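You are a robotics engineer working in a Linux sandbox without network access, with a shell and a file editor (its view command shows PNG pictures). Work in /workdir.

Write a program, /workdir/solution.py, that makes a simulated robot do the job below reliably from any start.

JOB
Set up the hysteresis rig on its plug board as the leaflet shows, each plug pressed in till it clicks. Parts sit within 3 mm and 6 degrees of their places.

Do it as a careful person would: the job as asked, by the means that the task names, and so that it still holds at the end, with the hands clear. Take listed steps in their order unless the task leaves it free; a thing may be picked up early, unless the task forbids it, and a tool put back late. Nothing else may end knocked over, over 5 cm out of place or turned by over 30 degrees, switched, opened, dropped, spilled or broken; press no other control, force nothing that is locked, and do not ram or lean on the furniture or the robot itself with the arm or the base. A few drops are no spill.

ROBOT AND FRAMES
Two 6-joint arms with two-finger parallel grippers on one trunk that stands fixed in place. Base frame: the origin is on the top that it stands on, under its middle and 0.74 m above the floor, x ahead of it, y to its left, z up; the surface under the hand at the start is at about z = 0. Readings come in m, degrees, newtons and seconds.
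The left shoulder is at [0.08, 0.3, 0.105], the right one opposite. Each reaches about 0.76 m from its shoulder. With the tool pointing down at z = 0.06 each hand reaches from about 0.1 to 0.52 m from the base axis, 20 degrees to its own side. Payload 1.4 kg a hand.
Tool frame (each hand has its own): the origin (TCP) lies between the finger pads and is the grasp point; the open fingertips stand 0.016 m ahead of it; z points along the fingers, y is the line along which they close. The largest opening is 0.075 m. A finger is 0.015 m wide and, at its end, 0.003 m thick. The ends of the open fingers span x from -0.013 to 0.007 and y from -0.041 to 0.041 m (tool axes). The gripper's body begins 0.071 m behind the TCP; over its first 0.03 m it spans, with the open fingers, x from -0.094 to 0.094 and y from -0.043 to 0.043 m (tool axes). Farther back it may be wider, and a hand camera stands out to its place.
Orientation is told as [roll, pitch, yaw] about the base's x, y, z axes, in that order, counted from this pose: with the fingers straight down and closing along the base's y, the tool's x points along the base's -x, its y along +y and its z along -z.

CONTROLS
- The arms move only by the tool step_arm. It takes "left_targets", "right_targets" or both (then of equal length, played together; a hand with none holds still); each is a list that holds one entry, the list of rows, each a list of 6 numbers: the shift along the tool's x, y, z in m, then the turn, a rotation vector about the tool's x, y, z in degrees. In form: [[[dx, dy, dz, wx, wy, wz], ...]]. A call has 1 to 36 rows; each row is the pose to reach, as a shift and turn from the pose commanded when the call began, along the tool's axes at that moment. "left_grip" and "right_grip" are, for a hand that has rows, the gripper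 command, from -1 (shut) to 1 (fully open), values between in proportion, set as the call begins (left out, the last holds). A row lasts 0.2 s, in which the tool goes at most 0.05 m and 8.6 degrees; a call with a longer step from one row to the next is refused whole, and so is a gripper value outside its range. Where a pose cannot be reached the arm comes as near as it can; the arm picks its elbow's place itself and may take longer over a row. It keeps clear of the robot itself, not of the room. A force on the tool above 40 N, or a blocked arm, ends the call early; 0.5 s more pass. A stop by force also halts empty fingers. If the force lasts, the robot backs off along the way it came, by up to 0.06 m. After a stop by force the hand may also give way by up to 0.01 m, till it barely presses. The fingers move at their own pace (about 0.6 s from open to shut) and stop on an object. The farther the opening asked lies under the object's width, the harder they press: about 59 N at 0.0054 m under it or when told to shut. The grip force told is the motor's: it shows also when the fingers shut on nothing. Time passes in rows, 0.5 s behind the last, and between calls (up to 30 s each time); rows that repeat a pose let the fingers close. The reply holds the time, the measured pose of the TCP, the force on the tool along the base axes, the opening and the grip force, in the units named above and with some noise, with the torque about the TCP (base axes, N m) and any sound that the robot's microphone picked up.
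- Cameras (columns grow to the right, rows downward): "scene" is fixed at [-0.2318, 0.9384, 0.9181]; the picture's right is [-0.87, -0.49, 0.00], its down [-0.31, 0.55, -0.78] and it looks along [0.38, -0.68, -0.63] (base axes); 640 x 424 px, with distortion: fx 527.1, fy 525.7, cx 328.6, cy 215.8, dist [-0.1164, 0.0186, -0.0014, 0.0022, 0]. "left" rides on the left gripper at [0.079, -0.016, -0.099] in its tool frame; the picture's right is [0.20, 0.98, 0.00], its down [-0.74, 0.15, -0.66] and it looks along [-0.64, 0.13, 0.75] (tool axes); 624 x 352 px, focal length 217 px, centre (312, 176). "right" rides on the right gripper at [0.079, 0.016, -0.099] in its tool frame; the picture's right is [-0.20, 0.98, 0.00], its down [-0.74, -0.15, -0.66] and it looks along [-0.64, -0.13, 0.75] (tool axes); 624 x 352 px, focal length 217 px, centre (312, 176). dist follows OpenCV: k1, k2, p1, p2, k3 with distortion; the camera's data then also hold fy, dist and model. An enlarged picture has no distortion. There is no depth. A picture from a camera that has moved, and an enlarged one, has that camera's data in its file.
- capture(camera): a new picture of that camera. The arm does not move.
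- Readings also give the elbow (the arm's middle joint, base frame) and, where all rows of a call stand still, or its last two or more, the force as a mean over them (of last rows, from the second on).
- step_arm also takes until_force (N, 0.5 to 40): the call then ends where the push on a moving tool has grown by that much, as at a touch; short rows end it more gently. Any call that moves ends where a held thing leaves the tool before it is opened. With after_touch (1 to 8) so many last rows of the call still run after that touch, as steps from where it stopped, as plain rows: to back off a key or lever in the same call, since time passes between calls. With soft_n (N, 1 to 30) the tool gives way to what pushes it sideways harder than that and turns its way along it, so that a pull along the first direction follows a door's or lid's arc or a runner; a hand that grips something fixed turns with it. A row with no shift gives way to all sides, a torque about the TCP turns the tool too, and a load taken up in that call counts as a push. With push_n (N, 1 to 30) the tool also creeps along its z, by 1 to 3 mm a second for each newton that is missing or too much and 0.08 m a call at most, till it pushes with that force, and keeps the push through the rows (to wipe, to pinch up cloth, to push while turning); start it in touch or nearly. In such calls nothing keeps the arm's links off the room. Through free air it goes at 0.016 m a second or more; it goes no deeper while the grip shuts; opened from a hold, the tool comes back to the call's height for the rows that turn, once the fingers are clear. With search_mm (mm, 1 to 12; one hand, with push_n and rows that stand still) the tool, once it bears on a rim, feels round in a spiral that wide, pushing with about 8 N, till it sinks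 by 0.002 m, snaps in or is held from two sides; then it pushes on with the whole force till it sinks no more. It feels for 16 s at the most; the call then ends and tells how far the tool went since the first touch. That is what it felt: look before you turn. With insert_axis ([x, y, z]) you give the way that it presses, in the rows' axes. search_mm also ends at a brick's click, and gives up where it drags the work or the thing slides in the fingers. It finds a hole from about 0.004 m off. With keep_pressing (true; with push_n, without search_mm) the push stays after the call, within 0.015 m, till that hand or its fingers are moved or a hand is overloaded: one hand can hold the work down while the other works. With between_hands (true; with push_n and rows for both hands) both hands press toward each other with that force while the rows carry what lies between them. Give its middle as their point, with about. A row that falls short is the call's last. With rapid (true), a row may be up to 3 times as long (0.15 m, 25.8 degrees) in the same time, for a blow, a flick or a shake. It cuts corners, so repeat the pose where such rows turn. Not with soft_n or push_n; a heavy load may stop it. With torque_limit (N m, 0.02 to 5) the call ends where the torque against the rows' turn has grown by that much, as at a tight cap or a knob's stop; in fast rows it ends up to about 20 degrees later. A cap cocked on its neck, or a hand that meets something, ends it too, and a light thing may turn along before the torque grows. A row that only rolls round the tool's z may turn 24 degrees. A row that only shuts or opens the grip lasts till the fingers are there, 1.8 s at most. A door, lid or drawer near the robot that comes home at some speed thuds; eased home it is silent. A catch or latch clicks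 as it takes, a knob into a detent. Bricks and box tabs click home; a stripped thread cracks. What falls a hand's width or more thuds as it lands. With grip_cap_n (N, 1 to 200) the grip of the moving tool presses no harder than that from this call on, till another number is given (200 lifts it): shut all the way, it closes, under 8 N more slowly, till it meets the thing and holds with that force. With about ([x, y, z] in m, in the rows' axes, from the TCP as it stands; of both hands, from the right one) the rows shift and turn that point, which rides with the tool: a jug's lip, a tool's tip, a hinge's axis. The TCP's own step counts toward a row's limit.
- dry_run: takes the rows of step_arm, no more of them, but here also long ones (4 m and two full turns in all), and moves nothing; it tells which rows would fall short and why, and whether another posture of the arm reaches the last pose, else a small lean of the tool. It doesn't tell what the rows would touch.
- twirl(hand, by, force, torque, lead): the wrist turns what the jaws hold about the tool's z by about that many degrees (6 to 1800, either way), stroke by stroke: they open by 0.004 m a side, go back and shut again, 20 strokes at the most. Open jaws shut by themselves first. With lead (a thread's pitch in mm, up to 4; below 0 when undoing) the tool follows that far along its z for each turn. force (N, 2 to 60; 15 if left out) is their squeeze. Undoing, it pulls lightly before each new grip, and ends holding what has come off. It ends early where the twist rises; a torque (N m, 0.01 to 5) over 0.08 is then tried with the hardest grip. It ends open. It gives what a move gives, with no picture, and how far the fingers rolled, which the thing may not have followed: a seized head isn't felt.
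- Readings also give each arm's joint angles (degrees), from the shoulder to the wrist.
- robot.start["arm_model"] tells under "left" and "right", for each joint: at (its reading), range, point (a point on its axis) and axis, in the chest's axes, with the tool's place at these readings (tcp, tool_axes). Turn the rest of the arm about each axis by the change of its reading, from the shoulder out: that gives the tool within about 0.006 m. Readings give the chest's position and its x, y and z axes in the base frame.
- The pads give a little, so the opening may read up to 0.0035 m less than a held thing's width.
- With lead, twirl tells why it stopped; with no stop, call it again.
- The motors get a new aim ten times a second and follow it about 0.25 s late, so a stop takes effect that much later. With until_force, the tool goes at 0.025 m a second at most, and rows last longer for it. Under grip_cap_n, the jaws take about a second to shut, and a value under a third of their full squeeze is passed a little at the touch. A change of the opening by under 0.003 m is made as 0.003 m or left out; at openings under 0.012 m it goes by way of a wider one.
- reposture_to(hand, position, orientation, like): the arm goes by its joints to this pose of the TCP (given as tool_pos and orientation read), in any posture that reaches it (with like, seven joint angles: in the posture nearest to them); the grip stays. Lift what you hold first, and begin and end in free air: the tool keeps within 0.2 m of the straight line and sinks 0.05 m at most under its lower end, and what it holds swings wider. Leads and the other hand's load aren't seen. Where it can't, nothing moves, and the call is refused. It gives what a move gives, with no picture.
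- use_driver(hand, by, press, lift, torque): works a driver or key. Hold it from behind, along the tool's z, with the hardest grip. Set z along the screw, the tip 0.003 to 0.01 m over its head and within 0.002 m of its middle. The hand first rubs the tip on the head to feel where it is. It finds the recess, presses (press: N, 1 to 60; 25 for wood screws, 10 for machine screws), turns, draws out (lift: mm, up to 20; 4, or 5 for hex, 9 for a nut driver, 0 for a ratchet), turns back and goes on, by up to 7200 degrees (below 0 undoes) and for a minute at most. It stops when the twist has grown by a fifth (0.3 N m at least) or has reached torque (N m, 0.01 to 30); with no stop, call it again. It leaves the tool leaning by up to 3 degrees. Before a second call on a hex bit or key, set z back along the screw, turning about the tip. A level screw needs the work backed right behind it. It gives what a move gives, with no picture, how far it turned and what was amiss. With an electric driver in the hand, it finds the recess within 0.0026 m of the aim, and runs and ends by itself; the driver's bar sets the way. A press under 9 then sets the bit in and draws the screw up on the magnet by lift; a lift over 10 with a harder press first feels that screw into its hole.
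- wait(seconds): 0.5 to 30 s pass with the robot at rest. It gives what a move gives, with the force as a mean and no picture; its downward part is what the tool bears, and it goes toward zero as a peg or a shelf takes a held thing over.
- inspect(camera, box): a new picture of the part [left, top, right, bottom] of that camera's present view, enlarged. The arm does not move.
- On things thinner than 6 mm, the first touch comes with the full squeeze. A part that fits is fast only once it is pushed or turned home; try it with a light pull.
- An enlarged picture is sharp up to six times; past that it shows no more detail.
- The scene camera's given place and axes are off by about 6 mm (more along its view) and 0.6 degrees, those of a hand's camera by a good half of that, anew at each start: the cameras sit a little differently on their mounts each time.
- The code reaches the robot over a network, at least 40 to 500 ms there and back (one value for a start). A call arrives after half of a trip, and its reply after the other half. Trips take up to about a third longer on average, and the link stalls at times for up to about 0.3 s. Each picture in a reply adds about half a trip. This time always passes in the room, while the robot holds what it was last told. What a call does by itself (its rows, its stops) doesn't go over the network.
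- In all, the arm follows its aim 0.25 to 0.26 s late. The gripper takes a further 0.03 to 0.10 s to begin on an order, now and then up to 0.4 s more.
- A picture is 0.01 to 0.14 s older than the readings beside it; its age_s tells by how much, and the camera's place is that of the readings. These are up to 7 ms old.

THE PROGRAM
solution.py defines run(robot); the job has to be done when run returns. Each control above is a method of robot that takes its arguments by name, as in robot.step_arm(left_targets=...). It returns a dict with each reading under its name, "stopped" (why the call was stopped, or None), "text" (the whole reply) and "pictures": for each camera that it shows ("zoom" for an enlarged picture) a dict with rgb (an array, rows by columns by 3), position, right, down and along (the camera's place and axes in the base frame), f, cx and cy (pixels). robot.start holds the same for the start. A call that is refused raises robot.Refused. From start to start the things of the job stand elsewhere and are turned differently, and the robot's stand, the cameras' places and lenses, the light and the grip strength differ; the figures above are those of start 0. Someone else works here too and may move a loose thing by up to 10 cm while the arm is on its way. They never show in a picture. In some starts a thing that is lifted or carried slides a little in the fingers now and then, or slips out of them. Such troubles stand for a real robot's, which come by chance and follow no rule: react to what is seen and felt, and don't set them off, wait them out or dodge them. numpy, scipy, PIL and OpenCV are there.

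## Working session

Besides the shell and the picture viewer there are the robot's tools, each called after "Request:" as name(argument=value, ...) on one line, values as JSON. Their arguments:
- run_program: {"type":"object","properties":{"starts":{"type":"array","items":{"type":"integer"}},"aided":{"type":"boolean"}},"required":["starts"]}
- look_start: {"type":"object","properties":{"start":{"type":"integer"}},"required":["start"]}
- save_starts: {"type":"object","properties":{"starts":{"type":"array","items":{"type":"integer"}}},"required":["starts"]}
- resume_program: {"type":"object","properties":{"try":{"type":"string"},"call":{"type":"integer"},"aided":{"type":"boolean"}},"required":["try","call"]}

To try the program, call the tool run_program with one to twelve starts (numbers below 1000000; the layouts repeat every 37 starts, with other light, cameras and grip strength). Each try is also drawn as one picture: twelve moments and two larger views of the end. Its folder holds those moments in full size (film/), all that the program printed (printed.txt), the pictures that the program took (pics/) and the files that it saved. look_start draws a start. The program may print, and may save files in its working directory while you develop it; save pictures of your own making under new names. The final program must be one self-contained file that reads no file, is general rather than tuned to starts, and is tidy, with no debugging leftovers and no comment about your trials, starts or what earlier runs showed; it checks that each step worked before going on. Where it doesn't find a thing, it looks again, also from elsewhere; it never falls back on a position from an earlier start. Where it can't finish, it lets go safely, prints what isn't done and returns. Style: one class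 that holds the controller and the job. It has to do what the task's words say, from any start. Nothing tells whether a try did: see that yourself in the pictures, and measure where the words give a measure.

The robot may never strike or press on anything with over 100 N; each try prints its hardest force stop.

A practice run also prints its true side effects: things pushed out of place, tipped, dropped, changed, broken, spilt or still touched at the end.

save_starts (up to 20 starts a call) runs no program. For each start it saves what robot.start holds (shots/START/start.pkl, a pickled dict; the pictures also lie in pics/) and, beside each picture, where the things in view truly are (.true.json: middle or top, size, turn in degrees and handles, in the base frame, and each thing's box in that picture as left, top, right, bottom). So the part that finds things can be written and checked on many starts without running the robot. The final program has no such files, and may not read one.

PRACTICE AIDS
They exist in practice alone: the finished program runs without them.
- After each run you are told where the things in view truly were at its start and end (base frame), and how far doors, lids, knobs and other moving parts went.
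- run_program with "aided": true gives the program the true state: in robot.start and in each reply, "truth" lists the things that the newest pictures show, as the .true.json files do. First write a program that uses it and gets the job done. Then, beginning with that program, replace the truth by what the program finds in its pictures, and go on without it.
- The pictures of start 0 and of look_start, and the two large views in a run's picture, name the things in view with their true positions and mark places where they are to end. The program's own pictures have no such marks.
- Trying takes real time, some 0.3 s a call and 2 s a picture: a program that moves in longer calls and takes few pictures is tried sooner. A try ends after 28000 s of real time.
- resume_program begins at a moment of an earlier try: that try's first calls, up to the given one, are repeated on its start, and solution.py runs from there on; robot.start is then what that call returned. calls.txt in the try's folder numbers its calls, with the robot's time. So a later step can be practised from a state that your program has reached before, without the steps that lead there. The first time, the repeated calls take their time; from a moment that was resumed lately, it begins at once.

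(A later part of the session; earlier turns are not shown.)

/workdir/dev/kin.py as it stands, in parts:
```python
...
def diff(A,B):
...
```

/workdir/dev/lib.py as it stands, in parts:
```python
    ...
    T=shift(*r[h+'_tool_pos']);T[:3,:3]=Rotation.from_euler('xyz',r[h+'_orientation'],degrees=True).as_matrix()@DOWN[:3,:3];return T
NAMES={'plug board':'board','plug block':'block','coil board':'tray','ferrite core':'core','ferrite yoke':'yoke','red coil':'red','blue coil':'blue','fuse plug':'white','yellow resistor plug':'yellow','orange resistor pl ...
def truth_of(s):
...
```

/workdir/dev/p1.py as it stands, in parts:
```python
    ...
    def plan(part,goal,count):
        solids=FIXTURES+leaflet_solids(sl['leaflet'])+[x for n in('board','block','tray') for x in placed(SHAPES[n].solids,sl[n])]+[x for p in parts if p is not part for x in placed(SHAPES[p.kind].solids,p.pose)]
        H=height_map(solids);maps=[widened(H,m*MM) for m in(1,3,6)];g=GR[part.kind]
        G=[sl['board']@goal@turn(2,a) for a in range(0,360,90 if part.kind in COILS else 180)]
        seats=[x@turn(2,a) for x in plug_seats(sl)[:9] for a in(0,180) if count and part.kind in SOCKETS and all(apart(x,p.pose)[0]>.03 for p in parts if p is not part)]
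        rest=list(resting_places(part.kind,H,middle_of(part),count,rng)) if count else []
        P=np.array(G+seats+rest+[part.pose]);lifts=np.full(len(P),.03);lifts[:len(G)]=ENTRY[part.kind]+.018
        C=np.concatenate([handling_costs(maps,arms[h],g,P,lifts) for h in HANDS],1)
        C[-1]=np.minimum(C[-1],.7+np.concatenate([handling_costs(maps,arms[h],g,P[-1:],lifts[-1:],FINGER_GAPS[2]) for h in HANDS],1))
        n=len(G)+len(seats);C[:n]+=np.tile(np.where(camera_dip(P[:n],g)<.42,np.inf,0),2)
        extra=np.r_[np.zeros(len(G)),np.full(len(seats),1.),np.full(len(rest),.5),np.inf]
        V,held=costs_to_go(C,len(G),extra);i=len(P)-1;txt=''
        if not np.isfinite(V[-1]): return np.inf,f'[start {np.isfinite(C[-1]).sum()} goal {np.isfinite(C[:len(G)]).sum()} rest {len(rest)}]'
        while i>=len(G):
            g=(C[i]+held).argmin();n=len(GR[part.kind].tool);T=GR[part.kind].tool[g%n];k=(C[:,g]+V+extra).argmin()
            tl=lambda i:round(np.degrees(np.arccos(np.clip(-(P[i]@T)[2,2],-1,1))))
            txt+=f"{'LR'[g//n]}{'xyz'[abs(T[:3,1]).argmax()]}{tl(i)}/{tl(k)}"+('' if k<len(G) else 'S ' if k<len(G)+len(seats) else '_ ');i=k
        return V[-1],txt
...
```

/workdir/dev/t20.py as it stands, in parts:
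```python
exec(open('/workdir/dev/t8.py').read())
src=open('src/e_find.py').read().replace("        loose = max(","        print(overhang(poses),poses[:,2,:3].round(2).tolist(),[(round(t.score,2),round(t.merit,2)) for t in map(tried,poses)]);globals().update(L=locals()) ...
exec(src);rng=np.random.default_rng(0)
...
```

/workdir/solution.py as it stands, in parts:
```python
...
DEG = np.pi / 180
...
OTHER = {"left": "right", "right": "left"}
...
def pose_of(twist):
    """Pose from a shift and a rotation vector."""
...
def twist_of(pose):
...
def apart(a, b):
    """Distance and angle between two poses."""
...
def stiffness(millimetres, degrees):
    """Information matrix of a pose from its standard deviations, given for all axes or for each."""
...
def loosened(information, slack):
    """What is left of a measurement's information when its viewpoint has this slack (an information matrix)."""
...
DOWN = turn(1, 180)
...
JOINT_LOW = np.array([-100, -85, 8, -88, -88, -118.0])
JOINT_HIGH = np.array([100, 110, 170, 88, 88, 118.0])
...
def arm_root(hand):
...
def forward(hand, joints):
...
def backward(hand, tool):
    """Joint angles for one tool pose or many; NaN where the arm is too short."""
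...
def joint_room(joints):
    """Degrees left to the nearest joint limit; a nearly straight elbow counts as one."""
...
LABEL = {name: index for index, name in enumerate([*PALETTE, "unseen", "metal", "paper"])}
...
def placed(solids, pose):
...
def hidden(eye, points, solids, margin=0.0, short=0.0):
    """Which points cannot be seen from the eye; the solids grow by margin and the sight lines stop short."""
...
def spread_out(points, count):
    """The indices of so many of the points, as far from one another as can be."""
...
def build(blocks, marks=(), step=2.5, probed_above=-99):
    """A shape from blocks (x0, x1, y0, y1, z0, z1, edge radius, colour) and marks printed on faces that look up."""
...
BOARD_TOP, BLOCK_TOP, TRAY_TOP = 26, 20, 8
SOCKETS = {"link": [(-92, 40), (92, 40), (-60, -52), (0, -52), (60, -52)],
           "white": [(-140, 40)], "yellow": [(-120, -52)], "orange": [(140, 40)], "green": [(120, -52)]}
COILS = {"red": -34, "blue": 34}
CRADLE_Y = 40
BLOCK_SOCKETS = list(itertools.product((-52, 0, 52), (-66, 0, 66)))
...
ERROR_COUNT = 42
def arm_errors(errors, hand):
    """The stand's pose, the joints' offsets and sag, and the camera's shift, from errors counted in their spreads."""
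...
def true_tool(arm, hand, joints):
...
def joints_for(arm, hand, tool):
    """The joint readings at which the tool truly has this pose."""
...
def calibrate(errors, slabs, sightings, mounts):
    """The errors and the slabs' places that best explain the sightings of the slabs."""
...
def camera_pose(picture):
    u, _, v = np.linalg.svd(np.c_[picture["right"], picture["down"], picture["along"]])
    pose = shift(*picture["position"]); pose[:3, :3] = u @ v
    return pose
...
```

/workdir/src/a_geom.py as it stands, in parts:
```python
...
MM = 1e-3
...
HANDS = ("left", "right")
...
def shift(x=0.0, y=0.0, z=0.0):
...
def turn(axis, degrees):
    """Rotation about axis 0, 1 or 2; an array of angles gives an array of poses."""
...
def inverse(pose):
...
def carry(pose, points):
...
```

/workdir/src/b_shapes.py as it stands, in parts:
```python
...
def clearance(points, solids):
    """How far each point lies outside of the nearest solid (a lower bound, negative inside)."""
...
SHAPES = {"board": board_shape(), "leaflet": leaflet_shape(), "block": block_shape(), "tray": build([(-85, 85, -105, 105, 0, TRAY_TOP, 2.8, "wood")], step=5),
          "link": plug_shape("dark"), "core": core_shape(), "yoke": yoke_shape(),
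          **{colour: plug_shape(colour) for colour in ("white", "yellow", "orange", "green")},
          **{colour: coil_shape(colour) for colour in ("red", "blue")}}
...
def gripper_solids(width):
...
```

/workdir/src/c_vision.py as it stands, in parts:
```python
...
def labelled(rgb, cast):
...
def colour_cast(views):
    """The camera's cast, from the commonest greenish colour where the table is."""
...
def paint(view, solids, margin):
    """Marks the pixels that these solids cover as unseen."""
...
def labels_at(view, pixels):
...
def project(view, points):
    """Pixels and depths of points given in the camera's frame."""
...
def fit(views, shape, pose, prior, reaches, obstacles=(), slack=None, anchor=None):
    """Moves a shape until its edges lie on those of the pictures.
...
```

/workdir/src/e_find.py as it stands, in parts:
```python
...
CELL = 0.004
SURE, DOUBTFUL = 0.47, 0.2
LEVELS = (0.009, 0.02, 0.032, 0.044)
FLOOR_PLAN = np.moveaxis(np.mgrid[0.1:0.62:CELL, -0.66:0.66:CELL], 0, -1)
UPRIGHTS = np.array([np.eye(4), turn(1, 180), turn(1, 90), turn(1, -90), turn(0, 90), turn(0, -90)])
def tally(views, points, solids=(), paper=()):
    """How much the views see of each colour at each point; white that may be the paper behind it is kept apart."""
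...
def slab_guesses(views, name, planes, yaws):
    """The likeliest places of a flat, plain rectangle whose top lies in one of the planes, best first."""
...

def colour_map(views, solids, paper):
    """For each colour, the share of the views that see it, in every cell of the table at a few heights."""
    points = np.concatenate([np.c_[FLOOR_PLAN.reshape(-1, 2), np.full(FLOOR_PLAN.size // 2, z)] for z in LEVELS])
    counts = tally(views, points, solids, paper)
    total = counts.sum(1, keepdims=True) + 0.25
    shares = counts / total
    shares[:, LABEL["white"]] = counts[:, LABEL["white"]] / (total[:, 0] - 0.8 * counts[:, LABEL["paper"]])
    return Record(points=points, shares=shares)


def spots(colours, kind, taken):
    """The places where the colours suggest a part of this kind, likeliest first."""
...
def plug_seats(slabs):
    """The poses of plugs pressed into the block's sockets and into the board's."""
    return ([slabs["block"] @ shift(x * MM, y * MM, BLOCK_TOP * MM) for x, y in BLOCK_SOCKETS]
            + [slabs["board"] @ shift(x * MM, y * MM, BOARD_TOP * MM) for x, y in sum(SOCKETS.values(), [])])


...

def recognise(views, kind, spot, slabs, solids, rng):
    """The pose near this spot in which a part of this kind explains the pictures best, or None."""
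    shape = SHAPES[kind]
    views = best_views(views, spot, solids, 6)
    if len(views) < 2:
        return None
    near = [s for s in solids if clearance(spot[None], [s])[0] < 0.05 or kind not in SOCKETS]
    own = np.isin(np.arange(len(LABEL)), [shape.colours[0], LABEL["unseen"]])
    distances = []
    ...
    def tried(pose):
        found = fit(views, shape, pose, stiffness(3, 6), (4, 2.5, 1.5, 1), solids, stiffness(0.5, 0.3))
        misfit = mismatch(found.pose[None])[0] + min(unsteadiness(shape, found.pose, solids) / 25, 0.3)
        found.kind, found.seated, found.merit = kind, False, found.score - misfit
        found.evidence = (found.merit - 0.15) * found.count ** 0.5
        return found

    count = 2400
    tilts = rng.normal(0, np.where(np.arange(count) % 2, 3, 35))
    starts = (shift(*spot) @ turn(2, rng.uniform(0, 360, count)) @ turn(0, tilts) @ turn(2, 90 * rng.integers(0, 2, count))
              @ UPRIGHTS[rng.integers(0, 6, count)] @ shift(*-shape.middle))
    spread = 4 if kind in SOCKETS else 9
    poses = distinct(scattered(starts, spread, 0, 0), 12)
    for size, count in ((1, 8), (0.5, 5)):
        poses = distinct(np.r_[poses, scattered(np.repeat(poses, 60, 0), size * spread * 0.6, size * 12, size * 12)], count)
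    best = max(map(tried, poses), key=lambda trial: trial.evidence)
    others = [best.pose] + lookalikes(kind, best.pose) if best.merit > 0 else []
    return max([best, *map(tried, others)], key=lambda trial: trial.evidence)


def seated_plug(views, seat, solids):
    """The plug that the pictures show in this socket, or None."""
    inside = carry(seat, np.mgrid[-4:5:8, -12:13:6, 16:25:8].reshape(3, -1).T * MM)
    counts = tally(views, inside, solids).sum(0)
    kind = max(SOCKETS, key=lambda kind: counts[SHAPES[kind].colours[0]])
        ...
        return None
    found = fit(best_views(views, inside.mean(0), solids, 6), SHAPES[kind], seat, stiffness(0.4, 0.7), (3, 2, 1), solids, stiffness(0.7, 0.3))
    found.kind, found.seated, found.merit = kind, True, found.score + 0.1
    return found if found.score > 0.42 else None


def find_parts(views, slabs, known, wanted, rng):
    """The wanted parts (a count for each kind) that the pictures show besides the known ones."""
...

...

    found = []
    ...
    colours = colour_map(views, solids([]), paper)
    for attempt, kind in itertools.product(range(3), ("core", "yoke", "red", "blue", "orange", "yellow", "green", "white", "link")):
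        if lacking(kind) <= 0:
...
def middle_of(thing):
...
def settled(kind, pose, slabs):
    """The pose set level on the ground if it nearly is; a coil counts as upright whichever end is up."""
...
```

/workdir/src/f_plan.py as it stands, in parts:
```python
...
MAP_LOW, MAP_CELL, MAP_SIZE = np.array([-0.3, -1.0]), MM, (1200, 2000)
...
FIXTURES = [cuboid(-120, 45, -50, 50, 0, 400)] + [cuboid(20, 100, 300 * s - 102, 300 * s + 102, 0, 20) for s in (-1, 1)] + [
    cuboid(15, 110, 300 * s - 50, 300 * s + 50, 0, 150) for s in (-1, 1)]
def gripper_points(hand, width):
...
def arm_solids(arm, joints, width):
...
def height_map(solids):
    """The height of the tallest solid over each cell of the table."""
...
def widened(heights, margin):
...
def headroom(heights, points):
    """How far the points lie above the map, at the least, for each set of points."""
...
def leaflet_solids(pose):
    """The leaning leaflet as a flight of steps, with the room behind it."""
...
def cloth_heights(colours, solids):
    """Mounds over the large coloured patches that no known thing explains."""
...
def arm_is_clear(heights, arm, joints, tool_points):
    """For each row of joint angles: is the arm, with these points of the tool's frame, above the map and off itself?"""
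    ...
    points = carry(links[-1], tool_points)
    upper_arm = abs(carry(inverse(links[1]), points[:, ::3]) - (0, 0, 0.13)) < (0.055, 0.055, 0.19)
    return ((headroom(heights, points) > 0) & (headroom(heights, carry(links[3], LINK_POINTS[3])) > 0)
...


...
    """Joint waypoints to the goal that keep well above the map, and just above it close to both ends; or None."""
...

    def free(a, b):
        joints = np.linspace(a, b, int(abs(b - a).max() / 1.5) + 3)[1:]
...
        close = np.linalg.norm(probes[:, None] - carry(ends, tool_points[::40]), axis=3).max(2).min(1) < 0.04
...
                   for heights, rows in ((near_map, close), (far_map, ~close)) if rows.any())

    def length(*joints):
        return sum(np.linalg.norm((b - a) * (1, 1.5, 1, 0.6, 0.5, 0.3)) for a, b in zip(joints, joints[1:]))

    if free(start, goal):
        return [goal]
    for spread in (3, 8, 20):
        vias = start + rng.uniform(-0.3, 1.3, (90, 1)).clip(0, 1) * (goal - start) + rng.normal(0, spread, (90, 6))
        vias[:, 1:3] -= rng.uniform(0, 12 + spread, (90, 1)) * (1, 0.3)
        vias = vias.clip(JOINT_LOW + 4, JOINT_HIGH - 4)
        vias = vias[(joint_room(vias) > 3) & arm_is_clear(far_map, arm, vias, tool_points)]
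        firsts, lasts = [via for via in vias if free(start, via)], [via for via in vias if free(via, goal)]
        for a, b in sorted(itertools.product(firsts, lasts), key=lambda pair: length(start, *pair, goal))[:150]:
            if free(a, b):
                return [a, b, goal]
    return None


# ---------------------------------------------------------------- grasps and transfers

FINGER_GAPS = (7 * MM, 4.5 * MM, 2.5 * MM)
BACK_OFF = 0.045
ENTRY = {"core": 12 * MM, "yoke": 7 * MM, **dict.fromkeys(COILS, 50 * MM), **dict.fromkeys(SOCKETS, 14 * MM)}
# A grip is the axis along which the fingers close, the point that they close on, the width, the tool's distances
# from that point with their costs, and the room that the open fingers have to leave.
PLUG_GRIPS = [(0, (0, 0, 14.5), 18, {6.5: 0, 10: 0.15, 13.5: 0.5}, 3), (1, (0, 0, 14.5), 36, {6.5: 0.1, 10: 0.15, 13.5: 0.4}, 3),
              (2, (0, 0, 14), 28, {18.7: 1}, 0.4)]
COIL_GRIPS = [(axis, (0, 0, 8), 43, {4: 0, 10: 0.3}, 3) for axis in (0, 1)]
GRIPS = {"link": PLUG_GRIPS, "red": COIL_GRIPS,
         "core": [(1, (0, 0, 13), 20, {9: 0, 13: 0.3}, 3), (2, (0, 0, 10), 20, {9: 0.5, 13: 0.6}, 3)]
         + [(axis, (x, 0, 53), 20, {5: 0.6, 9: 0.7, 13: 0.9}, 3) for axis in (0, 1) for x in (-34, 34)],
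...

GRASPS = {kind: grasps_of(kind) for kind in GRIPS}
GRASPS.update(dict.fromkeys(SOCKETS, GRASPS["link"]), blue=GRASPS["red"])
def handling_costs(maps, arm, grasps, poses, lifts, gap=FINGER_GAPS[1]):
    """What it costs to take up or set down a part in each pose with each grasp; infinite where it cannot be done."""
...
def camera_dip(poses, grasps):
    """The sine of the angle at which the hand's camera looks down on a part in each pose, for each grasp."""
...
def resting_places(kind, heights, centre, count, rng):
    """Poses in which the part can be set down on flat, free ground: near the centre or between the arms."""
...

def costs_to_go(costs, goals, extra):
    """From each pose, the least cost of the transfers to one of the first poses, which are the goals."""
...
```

View /workdir/viz/f.png

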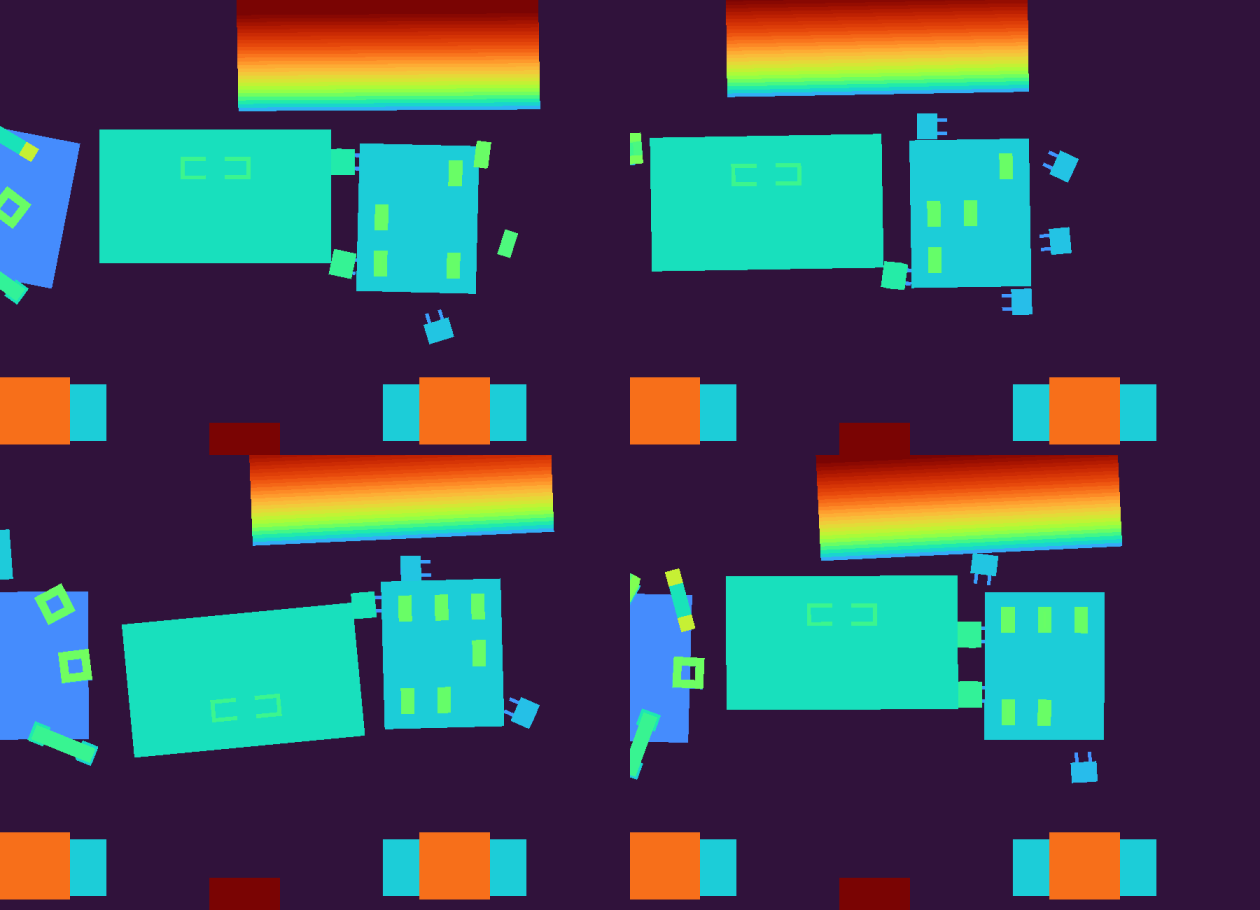

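```bash
cd /workdir; export OMP_NUM_THREADS=1; python - <<'E'
p='src/f_plan.py';s=open(p).read()
i=s.index('# A grip is the axis');j=s.index('GRASPS = {kind')
s=s[:i]+'''# A grip is the axis along which the fingers close, the point that they close on, the width, the room that the open
# fingers have to leave, and the spots of the pad (x, z, cost) that may lie on that point.
PLUG_PADS = [(0, 6.5, 0), (0, 10, 0.15), (0, 13.5, 0.45)]
GRIPS = {"link": [(0, (0, 0, 14.5), 18, 3, PLUG_PADS), (1, (0, 0, 14.5), 36, 3, PLUG_PADS)]
         + [(2, (x, 0, 14), 28, 0.4, [(0, 16, 1), (7, 16, 1.3), (-5, 16, 1.3)]) for x in (-2.8, 2.8)],
         "red": [(axis, (0, 0, 8), 43, 3, [(0, 4, 0), (0, 10, 0.3)]) for axis in (0, 1)],
         "core": [(axis, (0, 0, z), 20, 3, [(0, 9, cost), (0, 13, cost + 0.3)]) for axis, z, cost in ((1, 13, 0), (2, 10, 0.5))]
         + [(axis, (x, 0, 53), 20, 3, [(0, 5, 0.6), (0, 9, 0.7), (0, 13, 0.9)]) for axis in (0, 1) for x in (-34, 34)],
         "yoke": [(axis, (0, 0, z), 20, 3, [(0, 6, cost), (0, 10, cost + 0.2)]) for axis, z, cost in ((1, 11, 0), (2, 10, 0.5))]}


def grasps_of(kind):
    """The tool's poses in the part's frame in which the hand fits round it, with their widths and costs."""
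    shape, rows = SHAPES[kind], []
    for axis, point, width, room, pads in GRIPS[kind]:
        closing = (turn(2, -90), np.eye(4), turn(0, 90))[axis]
        opening = width * MM + 2 * FINGER_GAPS[1]
        points, solids = np.concatenate([gripper_points(hand, opening) for hand in HANDS]), gripper_solids(opening)
        for (x, z, cost), angle, flip in itertools.product(pads, np.arange(0, 360, 7.5), (0, 180)):
            tool = shift(*np.array(point) * MM) @ closing @ turn(1, angle) @ turn(2, flip) @ shift(-x * MM, 0, -z * MM)
            if min(clearance(carry(tool, points), shape.solids).min(), clearance(carry(inverse(tool), shape.skin), solids).min()) > room * MM:
                rows.append((tool, width * MM, cost))
    return Record(**dict(zip(("tool", "width", "cost"), map(np.array, zip(*rows)))))


'''+s[j:]
s=s.replace('< (0.055, 0.055, 0.19)','< (0.043, 0.045, 0.17)')
open(p,'w').write(s)
E
sed -i "s/f'\[start {np.isfinite(C\[-1\]).sum()} goal {np.isfinite(C\[:len(G)\]).sum()} rest {len(rest)}\]'/f'[start {np.isfinite(C[-1]).reshape(2,-1).sum(1)} goal {np.isfinite(C[:len(G)]).any(0).reshape(2,-1).sum(1)} tilts {np.unique(np.degrees(np.arccos(-np.tile(g.tool[:,2,2],2)[np.isfinite(C[:len(G)]).any(0)].clip(-1,1))).round())} rest {np.isfinite(V).sum()}]'/" dev/p1.py
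(timeout 550 python dev/p1.py  4 9 10 > /tmp/a.txt 2>&1 &) ; timeout 550 python dev/p1.py 18 > /tmp/b.txt 2>&1; sleep 10; cat /tmp/a.txt /tmp/b.txt | tr '|' '\n' | grep -E '^[0-9{]|inf|_|S' | tr '\n' '|' | sed 's/|\([0-9]\)/\n\1/g'
```

```text
{'link': 688, 'red': 384, 'core': 1002, 'yoke': 96, 'white': 688, 'yellow': 688, 'orange': 688, 'green': 688, 'blue': 384}
4 6 lin:2.4 Ly20/23 | whi:7.7 Rx53/38_ Rx52/38 | yel:8.6 Rz37/52_ Rx52/38 | ora:8.1 Ry35/0_ Ry52/38 
9 10 lin^:2.3 Lx7/8 | lin:7.6 Ry45/45S Rx23/23 | lin:9.2 Rz45/45_ Rx45/45 | whi:8.8 Ry0/0_ Ly60/30 | yel:9.1 Rz7/8_ Ly60/30 | ora:11.2 Ry25/8_ Ry45/45S Rx15/15 
10 9 lin^:2.6 Rx15/15 | lin:7.6 Ry0/0_ Ry52/38 | lin:9.1 Rz8/8_ Ry52/38 | gre:14.9 Ry20/45S Ry30/60_ Ly60/30 | cor:11.9 Lz0/0_ Lx38/52_ Ly7/7 |{'link': 688, 'red': 384, 'core': 1002, 'yoke': 96, 'white': 688, 'yellow': 688, 'orange': 688, 'green': 688, 'blue': 384}
18 47 lin^:inf [start [ 0 92] goal [64  0] tilts [ 0.  7.  8. 15. 22. 23.] rest 2] | lin:9.2 Lz52/38_ Rx45/45 | lin:11.9 Ry23/23_ Ry45/45S Rx8/8 | gre:8.4 Ry40/0_ Ry52/38 | yok:5.3 Ly6/0_ Ly23/23|
```

```bash
cd /workdir; cat dev/x2.py | tail -45; ls runs/012_start1 runs/012_start1/pics | head -24; head -30 runs/012_start1/calls.txt | cut -c1-150 | tail -22; df -h . | tail -1; du -sh runs; cat dev/t11.py | head -30
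```

```text
SURVEY = [(0, 8, 107, 80, -39, -34), (-37, 5, 88, 82, -45, -83), (49, 1, 86, 79, 11, -87), (30, -31, 128, 25, 44, -93),
          (52, -13, 100, 77, -5, -32), (42, -8, 102, 79, 20, 107), (2, 13, 80, 74, 36, 99), (-7, -16, 95, 77, 14, 78),
          (-35, -9, 93, 80, -17, 7)]
PARK = (-40, -15, 105, 80, 0, 0)
import pickle
def mirrored(hand, joints):
    return np.array(joints, float) * (1 if hand == "right" else np.array([-1, 1, 1, 1, -1, -1]))
def told(r,h):
    T=shift(*r[h+'_tool_pos']);T[:3,:3]=Rotation.from_euler('xyz',r[h+'_orientation'],degrees=True).as_matrix()@DOWN[:3,:3];return T
def run(robot):
    r=robot.start;log=[]
    def go(h,q,**k):
        nonlocal r
        T0=told(r,h);q0=backward(h,T0)
        for n in range(1,80):
            P=forward(h,q0+np.linspace(0,1,n+1)[:,None]*(q-q0))
            if all(apart(a,b)[0]<.04 and apart(a,b)[1]<8 for a,b in zip(P,P[1:])): break
        rows=[(twist_of(inverse(T0)@p)/[1,1,1,DEG,DEG,DEG]).tolist() for p in list(P[1:])+[P[-1]]*k.pop('hold',1)]
        if len(rows)>36: go(h,(q+q0)/2,**k);return go(h,q,**k)
        r=robot.step_arm(**{h+'_targets':[rows]},**k)
        if r['stopped'] or 'reach' in r['text']: print(r['stopped'],q)
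    def pic(h,box,tag):
        p=robot.inspect(camera=h,box=box)['pictures']['zoom'] if box else robot.capture(camera=h)['pictures'][h]
        log.append(dict(h=h,tag=tag,box=box,pic=p,T=told(r,h),width=r[h+'_grip_width']))
    for h in HANDS:
        go(h,mirrored(h,PARK))
        pic(h,[156,130,468,306],'finger')
        go(h,mirrored(h,PARK),hold=4,**{h+'_grip':-.5})
        pic(h,[208,140,416,257],'finger')
    for h in HANDS:
        for q in SURVEY[::-1]:
            go(h,mirrored(h,q))
            for box in ([0,0,312,176],[312,0,624,176],None): pic(h,box,'survey')
        go(h,mirrored(h,PARK))
    pickle.dump(dict(start=robot.start,log=log),open('log.pkl','wb'))
runs/012_start1:
calls.txt
film
film.png
log.pkl
pics
printed.txt
solution.py

runs/012_start1/pics:
000_left.json
000_left.png
000_right.json
000_right.png
000_scene.json
000_scene.png
006_zoom.json
006_zoom.png
011_zoom.json
011_zoom.png
015_zoom.json
015_zoom.png
019_zoom.json
019_zoom.png
9 12.0 s inspect
10 13.1 s step_arm
11 14.2 s step_arm
12 15.2 s step_arm
13 15.4 s inspect
14 16.6 s step_arm
15 17.6 s step_arm
16 17.8 s inspect
17 19.0 s step_arm
18 20.0 s step_arm
19 21.1 s step_arm
20 21.2 s inspect
21 22.4 s step_arm
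22 23.4 s step_arm
23 24.5 s step_arm
24 24.6 s inspect
25 25.8 s step_arm
26 27.5 s step_arm
27 27.6 s inspect
28 29.4 s step_arm
29 29.5 s inspect
30 31.3 s step_arm
/dev/vda        252G  2.3G   79G   3% /
846M	runs
exec(open('/workdir/dev/t8.py').read())
rng=np.random.default_rng(int(os.environ.get('SEED',0)))
for s in ([int(a) for a in sys.argv[1:]] or STARTS):
    d,c,V=load(s);sl=c['slabs'];t0=time.time();tr=truth_of(s)
    things=find_parts(V,sl,[],{k:5 if k=='link' else 1 for k in('red','blue','core','yoke','orange','yellow','green','white','link')},rng)
    tb=[t for t in tr if t['kind']=='board'][0];G=shift(*tb['centre'][:2])@turn(2,tb['yaw'])@inverse(sl['board'])
    out=[]
    for t in things:
        P=G@t.pose;m=carry(P,(SHAPES[t.kind].middle-[0,0,.007*(t.kind in SOCKETS)])[None])[0]
        q=min((x for x in tr if x['kind']==t.kind),key=lambda x:np.linalg.norm(m-x['centre']));e=(m-q['centre'])*1000;tl=np.degrees(np.arccos(abs(P[2,2]) if t.kind in('red','blue') else P[2,2]))
        bad=abs(e[:2]).max()>7 or abs(e[2])>3 or abs(tl-q['tilt'])>5
        out.append(f"{t.kind[:3]}{'^'*t.seated}:{t.merit:.2f}"+(f" BAD{e.round().astype(int).tolist()} {tl:.0f}/{q['tilt']}" if bad else ''))
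    print(s,round(time.time()-t0),len(things),' '.join(out))
    pickle.dump(dict(things=things,poses=[v.pose for v in V],slabs=sl),open(f'data/th{s}.pkl','wb'))
```

```bash
cd /workdir; export OMP_NUM_THREADS=1; python - <<'E'
p='src/c_vision.py';s=open(p).read()
s=s.rstrip('\n')+'''


def adjoint(pose):
    """Takes a small motion from the pose's own frame to the frame that it is given in."""
    rotation = pose[:3, :3]
    return np.block([[rotation, np.cross(pose[:3, 3], rotation.T).T], [np.zeros((3, 3)), rotation]])


def colour_share(views, shape, pose, obstacles):
    """How much of the shape's visible surface has the shape's colour, and on how many points that rests."""
    points, own, count = carry(pose, shape.inner), 0, 0
    for view in views:
        labels = labels_at(view, project(view, carry(inverse(view.pose), points))[0])
        seen = (labels != LABEL["unseen"]) & ~hidden(view.pose[:3, 3], points, obstacles)
        seen &= ~hidden(view.pose[:3, 3], points, placed(shape.solids, pose), short=6 * MM)
        own, count = own + (labels[seen] == shape.colours[0]).sum(), count + seen.sum()
    return own / max(count, 1), count


def refit(view, shape, pose, frame, millimetres, degrees, obstacles, rng):
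    """The best fit in one view near a pose that is known to so much along and about the frame's axes."""
    local = inverse(frame) @ pose
    information = stiffness(millimetres, degrees)
    prior = adjoint(local).T @ information @ adjoint(local)
    reach = np.clip(1.5 * np.max(millimetres), 2, 6)

    def merit(trial):
        step = twist_of(inverse(pose) @ trial.pose)
        return trial.score - 0.003 * step @ prior @ step

    trials = [fit([view], shape, pose, prior, (reach, 0.6 * reach, 1.5, 1), obstacles)]
    while len(trials) < (6 if max(map(merit, trials)) > 0.6 else 30):
        start = frame @ pose_of(rng.normal(0, 1.1, 6) * np.diag(information) ** -0.5) @ local
        trials.append(fit([view], shape, start, prior, (min(reach, 3), 2, 1.5, 1), obstacles, anchor=pose))
    return max(trials, key=merit)


'''
open(p,'w').write(s)

p='src/e_find.py';s=open(p).read()
s=s.replace('''def colour_map(views, solids, paper):
    """For each colour, the share of the views that see it, in every cell of the table at a few heights."""
''','''def solids_of(slabs, parts):
    return ([solid for name, pose in slabs.items() for solid in placed(SHAPES[name].solids, pose)]
            + [solid for part in parts for solid in placed(SHAPES[part.kind].solids, part.pose)])


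def colour_map(views, slabs, parts):
    """For each colour, the share of the views that see it, in every cell of the table at a few heights."""
    paper = placed(SHAPES["board"].solids[:1], slabs["board"]) + placed(SHAPES["leaflet"].solids, slabs["leaflet"])
''').replace('counts = tally(views, points, solids, paper)\n    total','counts = tally(views, points, solids_of(slabs, parts), paper)\n    total')
s=s.replace('''    """The poses of plugs pressed into the block's sockets and into the board's."""
    return ([slabs["block"] @ shift(x * MM, y * MM, BLOCK_TOP * MM) for x, y in BLOCK_SOCKETS]
            + [slabs["board"] @ shift(x * MM, y * MM, BOARD_TOP * MM) for x, y in sum(SOCKETS.values(), [])])
''','''    """The poses of plugs pressed into the block's sockets and into the board's, each with the slab's name."""
    return [(name, slabs[name] @ shift(x * MM, y * MM, top * MM))
            for name, top, sockets in (("block", BLOCK_TOP, BLOCK_SOCKETS), ("board", BOARD_TOP, sum(SOCKETS.values(), [])))
            for x, y in sockets]
''')
s=s.replace('def recognise(views, kind, spot, slabs, solids, rng):','def recognise(views, kind, spot, slabs, solids, rng, hints=()):')
s=s.replace('found.kind, found.seated, found.merit = kind, False, found.score - misfit','found.kind, found.on, found.merit = kind, None, found.score - misfit')
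s=s.replace('best = max(map(tried, poses), key','best = max(map(tried, [*poses, *hints]), key')
s=s.replace('def seated_plug(views, seat, solids):','def seated_plug(views, name, seat, solids):').replace('found.kind, found.seated, found.merit = kind, True,','found.kind, found.on, found.merit = kind, name,')
i=s.index('def find_parts');j=s.index('    for attempt, kind in')
s=s[:i]+'''def find_parts(views, colours, slabs, known, former, rng):
    """The parts that the pictures show besides the known ones; they are sought first where they formerly were."""
    def solids(things):
        return solids_of(slabs, known + things)

    def lacking(kind):
        return wanted[kind] - sum(thing.kind == kind and thing.merit > SURE for thing in found)

    wanted = {kind: count - sum(thing.kind == kind for thing in known) for kind, count in PART_COUNTS.items()}
    found = []
    for name, seat in plug_seats(slabs):
        if all(apart(seat, thing.pose)[0] > 0.02 for thing in known):
            plug = seated_plug(views, name, seat, solids(found))
            if plug and lacking(plug.kind) > 0:
                found.append(plug)
    for old in former:
        if lacking(old.kind) > 0 and all(np.linalg.norm(middle_of(old) - middle_of(other)) > 0.017 for other in known + found):
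            thing = recognise(views, old.kind, middle_of(old), slabs, solids(found), rng, [old.pose])
            if thing and thing.merit > SURE:
                found.append(thing)
'''+s[j:]
s=s.replace('itertools.product(range(3), ("core", "yoke", "red", "blue", "orange", "yellow", "green", "white", "link"))','itertools.product(range(3), PART_COUNTS)')
s=s.replace('SURE, DOUBTFUL = 0.47, 0.2\n','SURE, DOUBTFUL = 0.47, 0.2\nPART_COUNTS = {"core": 1, "yoke": 1, "red": 1, "blue": 1, "orange": 1, "yellow": 1, "green": 1, "white": 1, "link": 5}\n')
open(p,'w').write(s.rstrip('\n')+'\n\n\n')

p='src/f_plan.py';s=open(p).read()
i=s.index('def route(');j=s.index('# ---------------------------------------------------------------- grasps and transfers')
s=s[:i]+'''def route(near_map, far_map, arm, start, goal, tool_points, rng):
    """Joint waypoints to the goal that keep well above the map, and just above it close to both ends; or None."""
    ends = true_tool(arm, np.array([start, goal]))

    def free(a, b):
        joints = np.linspace(a, b, int(abs(b - a).max()) + 3)[1:]
        probes = carry(true_tool(arm, joints), tool_points[::40])
        close = np.linalg.norm(probes[:, None] - carry(ends, tool_points[::40]), axis=3).max(2).min(1) < 0.055
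        return all(arm_is_clear(heights, arm, joints[rows], tool_points).all()
                   for heights, rows in ((near_map, close), (far_map, ~close)) if rows.any())

    def length(*joints):
        return sum(np.linalg.norm((b - a) * (1, 1.5, 1, 0.6, 0.5, 0.3)) for a, b in zip(joints, joints[1:]))

    if free(start, goal):
        return [goal]
    exits = joints_for(arm, np.concatenate([np.r_[shift(z=rise) @ ends, ends @ shift(z=-rise)] for rise in (0.03, 0.05, 0.08)]))
    for spread in (2, 7, 20):
        vias = start + rng.uniform(-0.3, 1.3, (70, 1)).clip(0, 1) * (goal - start) + rng.normal(0, spread, (70, 6))
        vias[:, 1:3] -= rng.uniform(0, 15 + spread, (70, 1)) * (1, 0.3)
        vias = np.r_[exits, vias.clip(JOINT_LOW + 4, JOINT_HIGH - 4)]
        vias = vias[joint_room(vias) > 3]
        vias = vias[arm_is_clear(far_map, arm, vias, tool_points)]
        firsts, lasts = [via for via in vias if free(start, via)], [via for via in vias if free(via, goal)]
        for a, b in sorted(itertools.product(firsts, lasts), key=lambda pair: length(start, *pair, goal))[:150]:
            if free(a, b):
                return [a, b, goal]
    return None


def viewpoints(far_map, arm, mount, point, solids, tool_points, rng):
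    """Joint angles at which the hand's camera has a near and free view of the point, with the camera's places."""
    count = 1500
    aimed = turn(2, rng.uniform(0, 360, count)) @ turn(0, rng.uniform(125, 175, count)) @ turn(2, rng.uniform(0, 360, count))
    eyes = point - aimed[:, :3, 2] * rng.uniform(0.15, 0.26, (count, 1))
    cameras = aimed @ turn(0, -20)
    cameras[:, :3, 3] = eyes
    joints = joints_for(arm, cameras @ inverse(mount))
    keep = (joint_room(joints) > 5) & ~hidden(point, eyes, [s for s in solids if clearance(point[None], [s])[0] > 0])
    keep[keep] = arm_is_clear(far_map, arm, joints[keep], tool_points)
    return joints[keep], eyes[keep]


'''+s[j:]
i=s.index('def costs_to_go')
s=s[:i]+'''def costs_to_go(costs, places):
    """The least cost of the transfers to a goal: once a part has come to each place, and once it is held in each grasp."""
    extra = np.array([place.extra for place in places])
    arrived = np.where([place.goal is not None for place in places], 0, np.inf)
    for _ in range(4):
        arrived = np.minimum(arrived, extra + (costs + (costs + arrived[:, None]).min(0)).min(1))
    return arrived, (costs + arrived[:, None]).min(0)


'''
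open(p,'w').write(s)
for f in('a_geom','b_shapes','d_calib'):
    p=f'src/{f}.py';s=open(p).read();open(p,'w').write(s.rstrip('\n')+'\n\n\n')
E
cat > src/g_rig.py <<'E'
# ---------------------------------------------------------------- the robot at work

# Joint angles of the right arm; the left arm mirrors them.
PARK = (-40, -15, 105, 80, 0, 0)
SURVEY = [(-35, -9, 93, 80, -17, 7), (-7, -16, 95, 77, 14, 78), (2, 13, 80, 74, 36, 99), (42, -8, 102, 79, 20, 107),
          (52, -13, 100, 77, -5, -32), (30, -31, 128, 25, 44, -93), (49, 1, 86, 79, 11, -87), (-37, 5, 88, 82, -45, -83),
          (0, 8, 107, 80, -39, -34)]
MIRROR = {"right": np.ones(6), "left": np.array([-1, 1, 1, 1, -1, -1])}
PLAY = np.array([0.6, 0, 0, 0.5, 1, 1.2])
WIDEST, LOOKING = 0.075, 0.019
CORE_SEAT = shift(0, CRADLE_Y * MM, BOARD_TOP * MM)
# The leaflet's steps: the parts of each and their places on the board.
STEPS = [[(kind, shift(x * MM, y * MM, BOARD_TOP * MM)) for kind in kinds for x, y in SOCKETS[kind]]
         for kinds in (("link",), ("white", "yellow", "orange", "green"))]
STEPS += [[("core", CORE_SEAT)], *([(kind, CORE_SEAT @ shift(x * MM, 0, 0.04))] for kind, x in COILS.items()),
          [("yoke", CORE_SEAT @ shift(z=0.07))]]
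NAMES = {"link": "link plug", "white": "fuse plug", "yellow": "yellow resistor plug", "orange": "orange resistor plug",
         "green": "capacitor plug", "core": "ferrite core", "red": "red coil", "blue": "blue coil", "yoke": "ferrite yoke"}
MOST_TROUBLES, MOST_TRANSFERS = 14, 70


class HysteresisRig:
    """The controller of both arms and the job. Whatever goes wrong raises RuntimeError and leads to a new survey."""

    def __init__(self, robot):
        self.robot, self.rng = robot, np.random.default_rng(0)
        self.read, self.joints, self.width = {}, {}, {}
        self.note(robot.start)
        self.aim, self.aim_known = dict(self.read), dict.fromkeys(HANDS, True)
        self.lens = {hand: robot.start["pictures"][hand] for hand in HANDS}
        self.mounts = {hand: inverse(self.read[hand]) @ self.camera_pose(self.lens[hand]) for hand in HANDS}
        self.errors = np.zeros(ERROR_COUNT)
        self.arms = {hand: arm_errors(self.errors, hand) for hand in HANDS}
        self.cast, self.slabs, self.parts, self.cloth = {}, {}, [], np.zeros(MAP_SIZE, np.float32)
        self.steps = [[Record(kind=kind, pose=pose, part=None) for kind, pose in step] for step in STEPS]
        self.held, self.way_out, self.stations, self.shunned, self.clicked = None, {}, [], [], False

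    # ------------------------------------------------------------ moving

    def note(self, reply):
        self.reply = reply
        for hand in HANDS:
            pose = shift(*reply[hand + "_tool_pos"])
            pose[:3, :3] = Rotation.from_euler("xyz", reply[hand + "_orientation"], degrees=True).as_matrix() @ DOWN[:3, :3]
            self.read[hand], self.joints[hand], self.width[hand] = pose, backward(hand, pose), reply[hand + "_grip_width"]

    def tool(self, hand):
        return true_tool(self.arms[hand], self.joints[hand])

    def lag(self, hand):
        """How far the tool is above the pose that it was sent to: it grows as the tool presses on something."""
        return self.read[hand][2, 3] - self.aim[hand][2, 3]

    def play(self, hand, rows, touching=False, **options):
        """Sends the arm through rows of joint angles and keeps track of the pose that it was last sent to."""
        if joint_room(np.array(rows)).min() < -1:
            raise RuntimeError("a pose is out of reach")
        poses = forward(hand, np.array(rows))
        for first in range(0, len(poses), 36):
            steps = [twist_of(inverse(self.aim[hand]) @ pose) / (1, 1, 1, DEG, DEG, DEG) for pose in poses[first:first + 36]]
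            self.note(self.robot.step_arm(**{hand + "_targets": [np.array(steps).tolist()]}, **options))
            self.aim[hand] = poses[first:first + 36][-1]
            self.clicked |= "snap" in self.reply["text"]
            self.trace_move(hand, len(steps), touching, options)  #D
            if self.reply["stopped"]:
                self.aim[hand], self.aim_known[hand] = self.read[hand], False
                raise RuntimeError(f"the arm was stopped: {self.reply['stopped']}")
        if not touching:
            miss, known = twist_of(inverse(self.aim[hand]) @ self.read[hand]), self.aim_known[hand]
            self.aim_known[hand] = not known or np.linalg.norm(miss[:3]) < 7 * MM
            if not self.aim_known[hand]:
                raise RuntimeError("the arm fell short")
            self.aim[hand] = self.aim[hand] @ pose_of(miss * (0.25 if known else 1))

    def follow(self, hand, waypoints, pace=0.04, **options):
        """Moves through joint waypoints, slowly at both ends."""
        waypoints = [backward(hand, self.aim[hand]), *waypoints]
        if not np.isfinite(waypoints).all():
            raise RuntimeError("a pose is out of reach")
        dense = np.concatenate([np.linspace(a, b, 25) for a, b in zip(waypoints, waypoints[1:])])
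        poses = forward(hand, dense)
        way = np.r_[0, np.cumsum([max(distance, angle * 0.005) + 1e-7 for distance, angle in map(apart, poses, poses[1:])])]
        speed = np.minimum(min(pace, 0.038), 0.008 + 0.5 * np.minimum(way, way[-1] - way))
        clock = np.r_[0, np.cumsum(np.diff(way) / np.maximum(speed[1:], speed[:-1]))]
        ticks = np.linspace(0, clock[-1], int(clock[-1]) + 2)[1:]
        rows = np.stack([np.interp(ticks, clock, column) for column in dense.T], 1)
        self.play(hand, [*rows, rows[-1]], **options)

    def line(self, hand, tool, pace=0.02, **options):
        """Moves the tool straight to a pose."""
        start = true_tool(self.arms[hand], backward(hand, self.aim[hand]))
        twist = twist_of(inverse(start) @ tool)
        self.follow(hand, joints_for(self.arms[hand], np.array([start @ pose_of(twist * k / 4) for k in (1, 2, 3, 4)])), pace, **options)

    def ease_to(self, hand, tool):
        """Comes down to a pose with every joint turning one way, so that its play always lies on the same side."""
        joints, above = joints_for(self.arms[hand], np.array([tool, shift(z=6 * MM) @ tool]))
        start = above + np.where(above - joints > -0.1, PLAY, -PLAY)
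        self.play(hand, [start, start, (start + joints) / 2, joints, joints])

    def set_fingers(self, hand, opening, touching=True):
        self.play(hand, [backward(hand, self.aim[hand])], touching, **self.grip(hand, opening))

    @staticmethod
    def grip(hand, opening):
        return {hand + "_grip": float(np.clip(2 * opening / WIDEST - 1, -1, 1))}

    def heights(self, without=None, more=()):
        """The height map of everything that is known to stand on the table."""
        slabs = {name: pose for name, pose in self.slabs.items() if name != "leaflet"}
        leaflet = leaflet_solids(self.slabs["leaflet"]) if "leaflet" in self.slabs else []
        return height_map([*FIXTURES, *leaflet, *solids_of(slabs, self.standing(without)), *more])

    def standing(self, without=None):
        return [part for part in self.parts if part is not without and not (self.held and part is self.held.part)]

    def holds(self, hand):
        return self.held is not None and self.held.hand == hand

    def tool_points(self, hand, opening):
        """Points on the gripper and on what it holds."""
        if self.holds(hand):
            return np.r_[gripper_points(hand, self.width[hand]), carry(inverse(self.held.grasp), SHAPES[self.held.part.kind].outline)]
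        return gripper_points(hand, opening)

    def travel(self, hand, joints, opening=LOOKING):
        """Goes round or over everything to these joint angles; the other arm is parked first."""
        other = OTHER[hand]
        if not np.allclose(joints, PARK * MIRROR[hand]):
            self.park(other)
        heights = self.heights(more=arm_solids(self.arms[other], self.joints[other], self.width[other]))
        near_map, points = widened(heights, MM) - 2 * MM, self.tool_points(hand, opening)
        for margin, cloth in ((0.02, self.cloth), (0.008, 0.5 * self.cloth)):
            path = route(near_map, widened(np.maximum(heights, cloth), margin), self.arms[hand], self.joints[hand], joints, points, self.rng)
            if path:
                return self.follow(hand, path, 2 * margin, **({} if self.holds(hand) else self.grip(hand, opening)))
        raise RuntimeError("there is no free way")

    def park(self, hand):
        if abs(self.joints[hand] - PARK * MIRROR[hand]).max() > 4:
            self.travel(hand, PARK * MIRROR[hand])

    def leave(self, hand):
        """Takes the hand out of a tight place by the way that was kept free for it."""
        if hand in self.way_out:
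            self.line(hand, self.way_out.pop(hand))

    # ------------------------------------------------------------ looking

    @staticmethod
    def camera_pose(picture):
        u, _, v = np.linalg.svd(np.c_[picture["right"], picture["down"], picture["along"]])
        pose = shift(*picture["position"])
        pose[:3, :3] = u @ v
        return pose

    def mount(self, hand):
        return self.mounts[hand] @ self.arms[hand].mount

    def picture(self, hand, box=None):
        """A view from the hand's camera, enlarged to the box if one is given."""
        reply = self.robot.inspect(camera=hand, box=box) if box else self.robot.capture(camera=hand)
        self.note(reply)
        picture = reply["pictures"]["zoom" if box else hand]
        view = Record(hand=hand, joints=self.joints[hand], rgb=picture["rgb"], f=picture["f"], whole=not box,
                      centre=np.array([picture["cx"], picture["cy"]]) - 0.5, carried=gripper_solids(self.width[hand]),
                      image=cv2.GaussianBlur(picture["rgb"], (0, 0), 0.6), blurred=cv2.GaussianBlur(picture["rgb"], (0, 0), 1.8))
        self.set_pose(view)
        self.trace_view(view)  #D
        return view

    def set_pose(self, view):
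        tool = true_tool(self.arms[view.hand], view.joints)
        view.pose, view.obstacles = tool @ self.mount(view.hand), placed(view.carried, tool)

    def prepare(self, view, margin):
        """Labels the view's colours, leaving out the hand."""
        view.labels = labelled(view.rgb, self.cast[view.hand])
        paint(view, view.obstacles, margin)
        return view

    def look(self, hand, point, size):
        """An enlarged view that takes in so many metres round the point."""
        lens = self.lens[hand]
        whole = np.array(lens["rgb"].shape[1::-1])
        x, y, z = carry(inverse(self.tool(hand) @ self.mount(hand)), point[None])[0]
        extent = whole * np.clip(size * lens["f"] / z / whole[1], 1 / 6, 1)
        corner = np.clip(np.array([x, y]) / z * lens["f"] + (lens["cx"], lens["cy"]) - extent / 2, 0, whole - extent)
        return self.prepare(self.picture(hand, np.r_[corner, corner + extent].round().astype(int).tolist()), MM)

    def with_load(self, view):
        """The view with what the hand holds counted as a part of the hand."""
        if self.holds(view.hand):
            view.carried = view.carried + placed(SHAPES[self.held.part.kind].solids, inverse(self.held.grasp))
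            self.set_pose(view)
        return view

    def look_around(self, point, count, size=0.14):
        """Near views of a point from different sides."""
        far_map, solids = widened(np.maximum(self.heights(), self.cloth), 0.025), solids_of(self.slabs, self.standing())
        choices = {hand: viewpoints(far_map, self.arms[hand], self.mount(hand), point, solids, self.tool_points(hand, LOOKING), self.rng)
                   for hand in HANDS}
        hand = max(HANDS, key=lambda hand: len(choices[hand][0]))
        joints, eyes = choices[hand]
        views = []
        for index in spread_out(eyes, min(count, len(eyes))) if len(eyes) else ():
            self.travel(hand, joints[index])
            views.append(self.prepare(self.with_load(self.look(hand, point, size)), 3 * MM))
        return views

    def survey(self):
        """Looks over the whole table with both hands, and learns from it where everything is, the hands included."""
        views = []
        for hand in HANDS:
            self.park(hand)
        for hand in HANDS:
            width, height = self.lens[hand]["rgb"].shape[1::-1]
            poses, heights = SURVEY * MIRROR[hand], widened(self.heights(), 0.012)
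            for joints in poses[arm_is_clear(heights, self.arms[hand], poses, self.tool_points(hand, LOOKING))]:
                self.travel(hand, joints)
                boxes = [0, 0, width // 2, height // 2], [width // 2, 0, width, height // 2], None
                views += [self.with_load(self.picture(hand, box)) for box in boxes]
            if hand not in self.cast:
                self.cast[hand] = colour_cast([view for view in views if view.hand == hand])
        self.locate_slabs([self.prepare(view, 3 * MM) for view in views])
        self.locate_parts(views)

    def locate_slabs(self, views):
        """Finds the board, the block, the tray and the leaflet, and the arms' errors from how they show."""
        wholes = [view for view in views if view.whole]

        def sightings(name, pose, reaches, prior):
            result = []
            for group in (views[first:first + 3] for first in range(0, len(views), 3)):
                found = fit(group if reaches[0] < 10 else group[2:], SHAPES[name], pose, prior, reaches)
                if found.count > 50 and found.score > 0.4:
                    information = loosened(found.information * found.score ** 4, stiffness(0.6, 0.12)) + np.eye(6)
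                    result.append(Record(hand=group[0].hand, name=name, joints=group[0].joints, seen=inverse(group[0].pose) @ found.pose,
                                         root=np.linalg.cholesky(information).T, weight=(found.score - 0.4) * found.count))
            return result

        def learn(slabs, seen):
            if len(seen) < 3:
                raise RuntimeError("the plug board does not show")
            self.errors, slabs, _ = calibrate(self.errors, slabs, seen, self.mounts)
            self.arms = {hand: arm_errors(self.errors, hand) for hand in HANDS}
            for view in views:
                self.set_pose(view)
            return slabs

        def guesses(name, planes, yaws, count):
            found = slab_guesses(wholes, name, planes, yaws)
            if len(found) < count:
                raise RuntimeError(f"the {name} does not show")
            return found[:count]

        board, = guesses("board", [shift(z=BOARD_TOP * MM)], range(0, 180, 6), 1)
        trials = [(pose, sightings("board", pose, (25, 15, 8, 4, 2, 1), stiffness(20, 4))) for pose in (board, board @ turn(2, 180))]
        board, seen = max(trials, key=lambda trial: sum(sighting.weight for sighting in trial[1]))
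        slabs = learn({"board": board}, seen)
        slabs = learn(slabs, sightings("board", slabs["board"], (12, 7, 4, 2, 1), stiffness(10, 2)))
        woods = sorted(guesses("block", [shift(z=0.014)], range(0, 180, 4), 2), key=lambda pose: pose[1, 3])
        slabs.update(block=shift(z=0.006) @ woods[0], tray=shift(z=0.006) @ woods[1])
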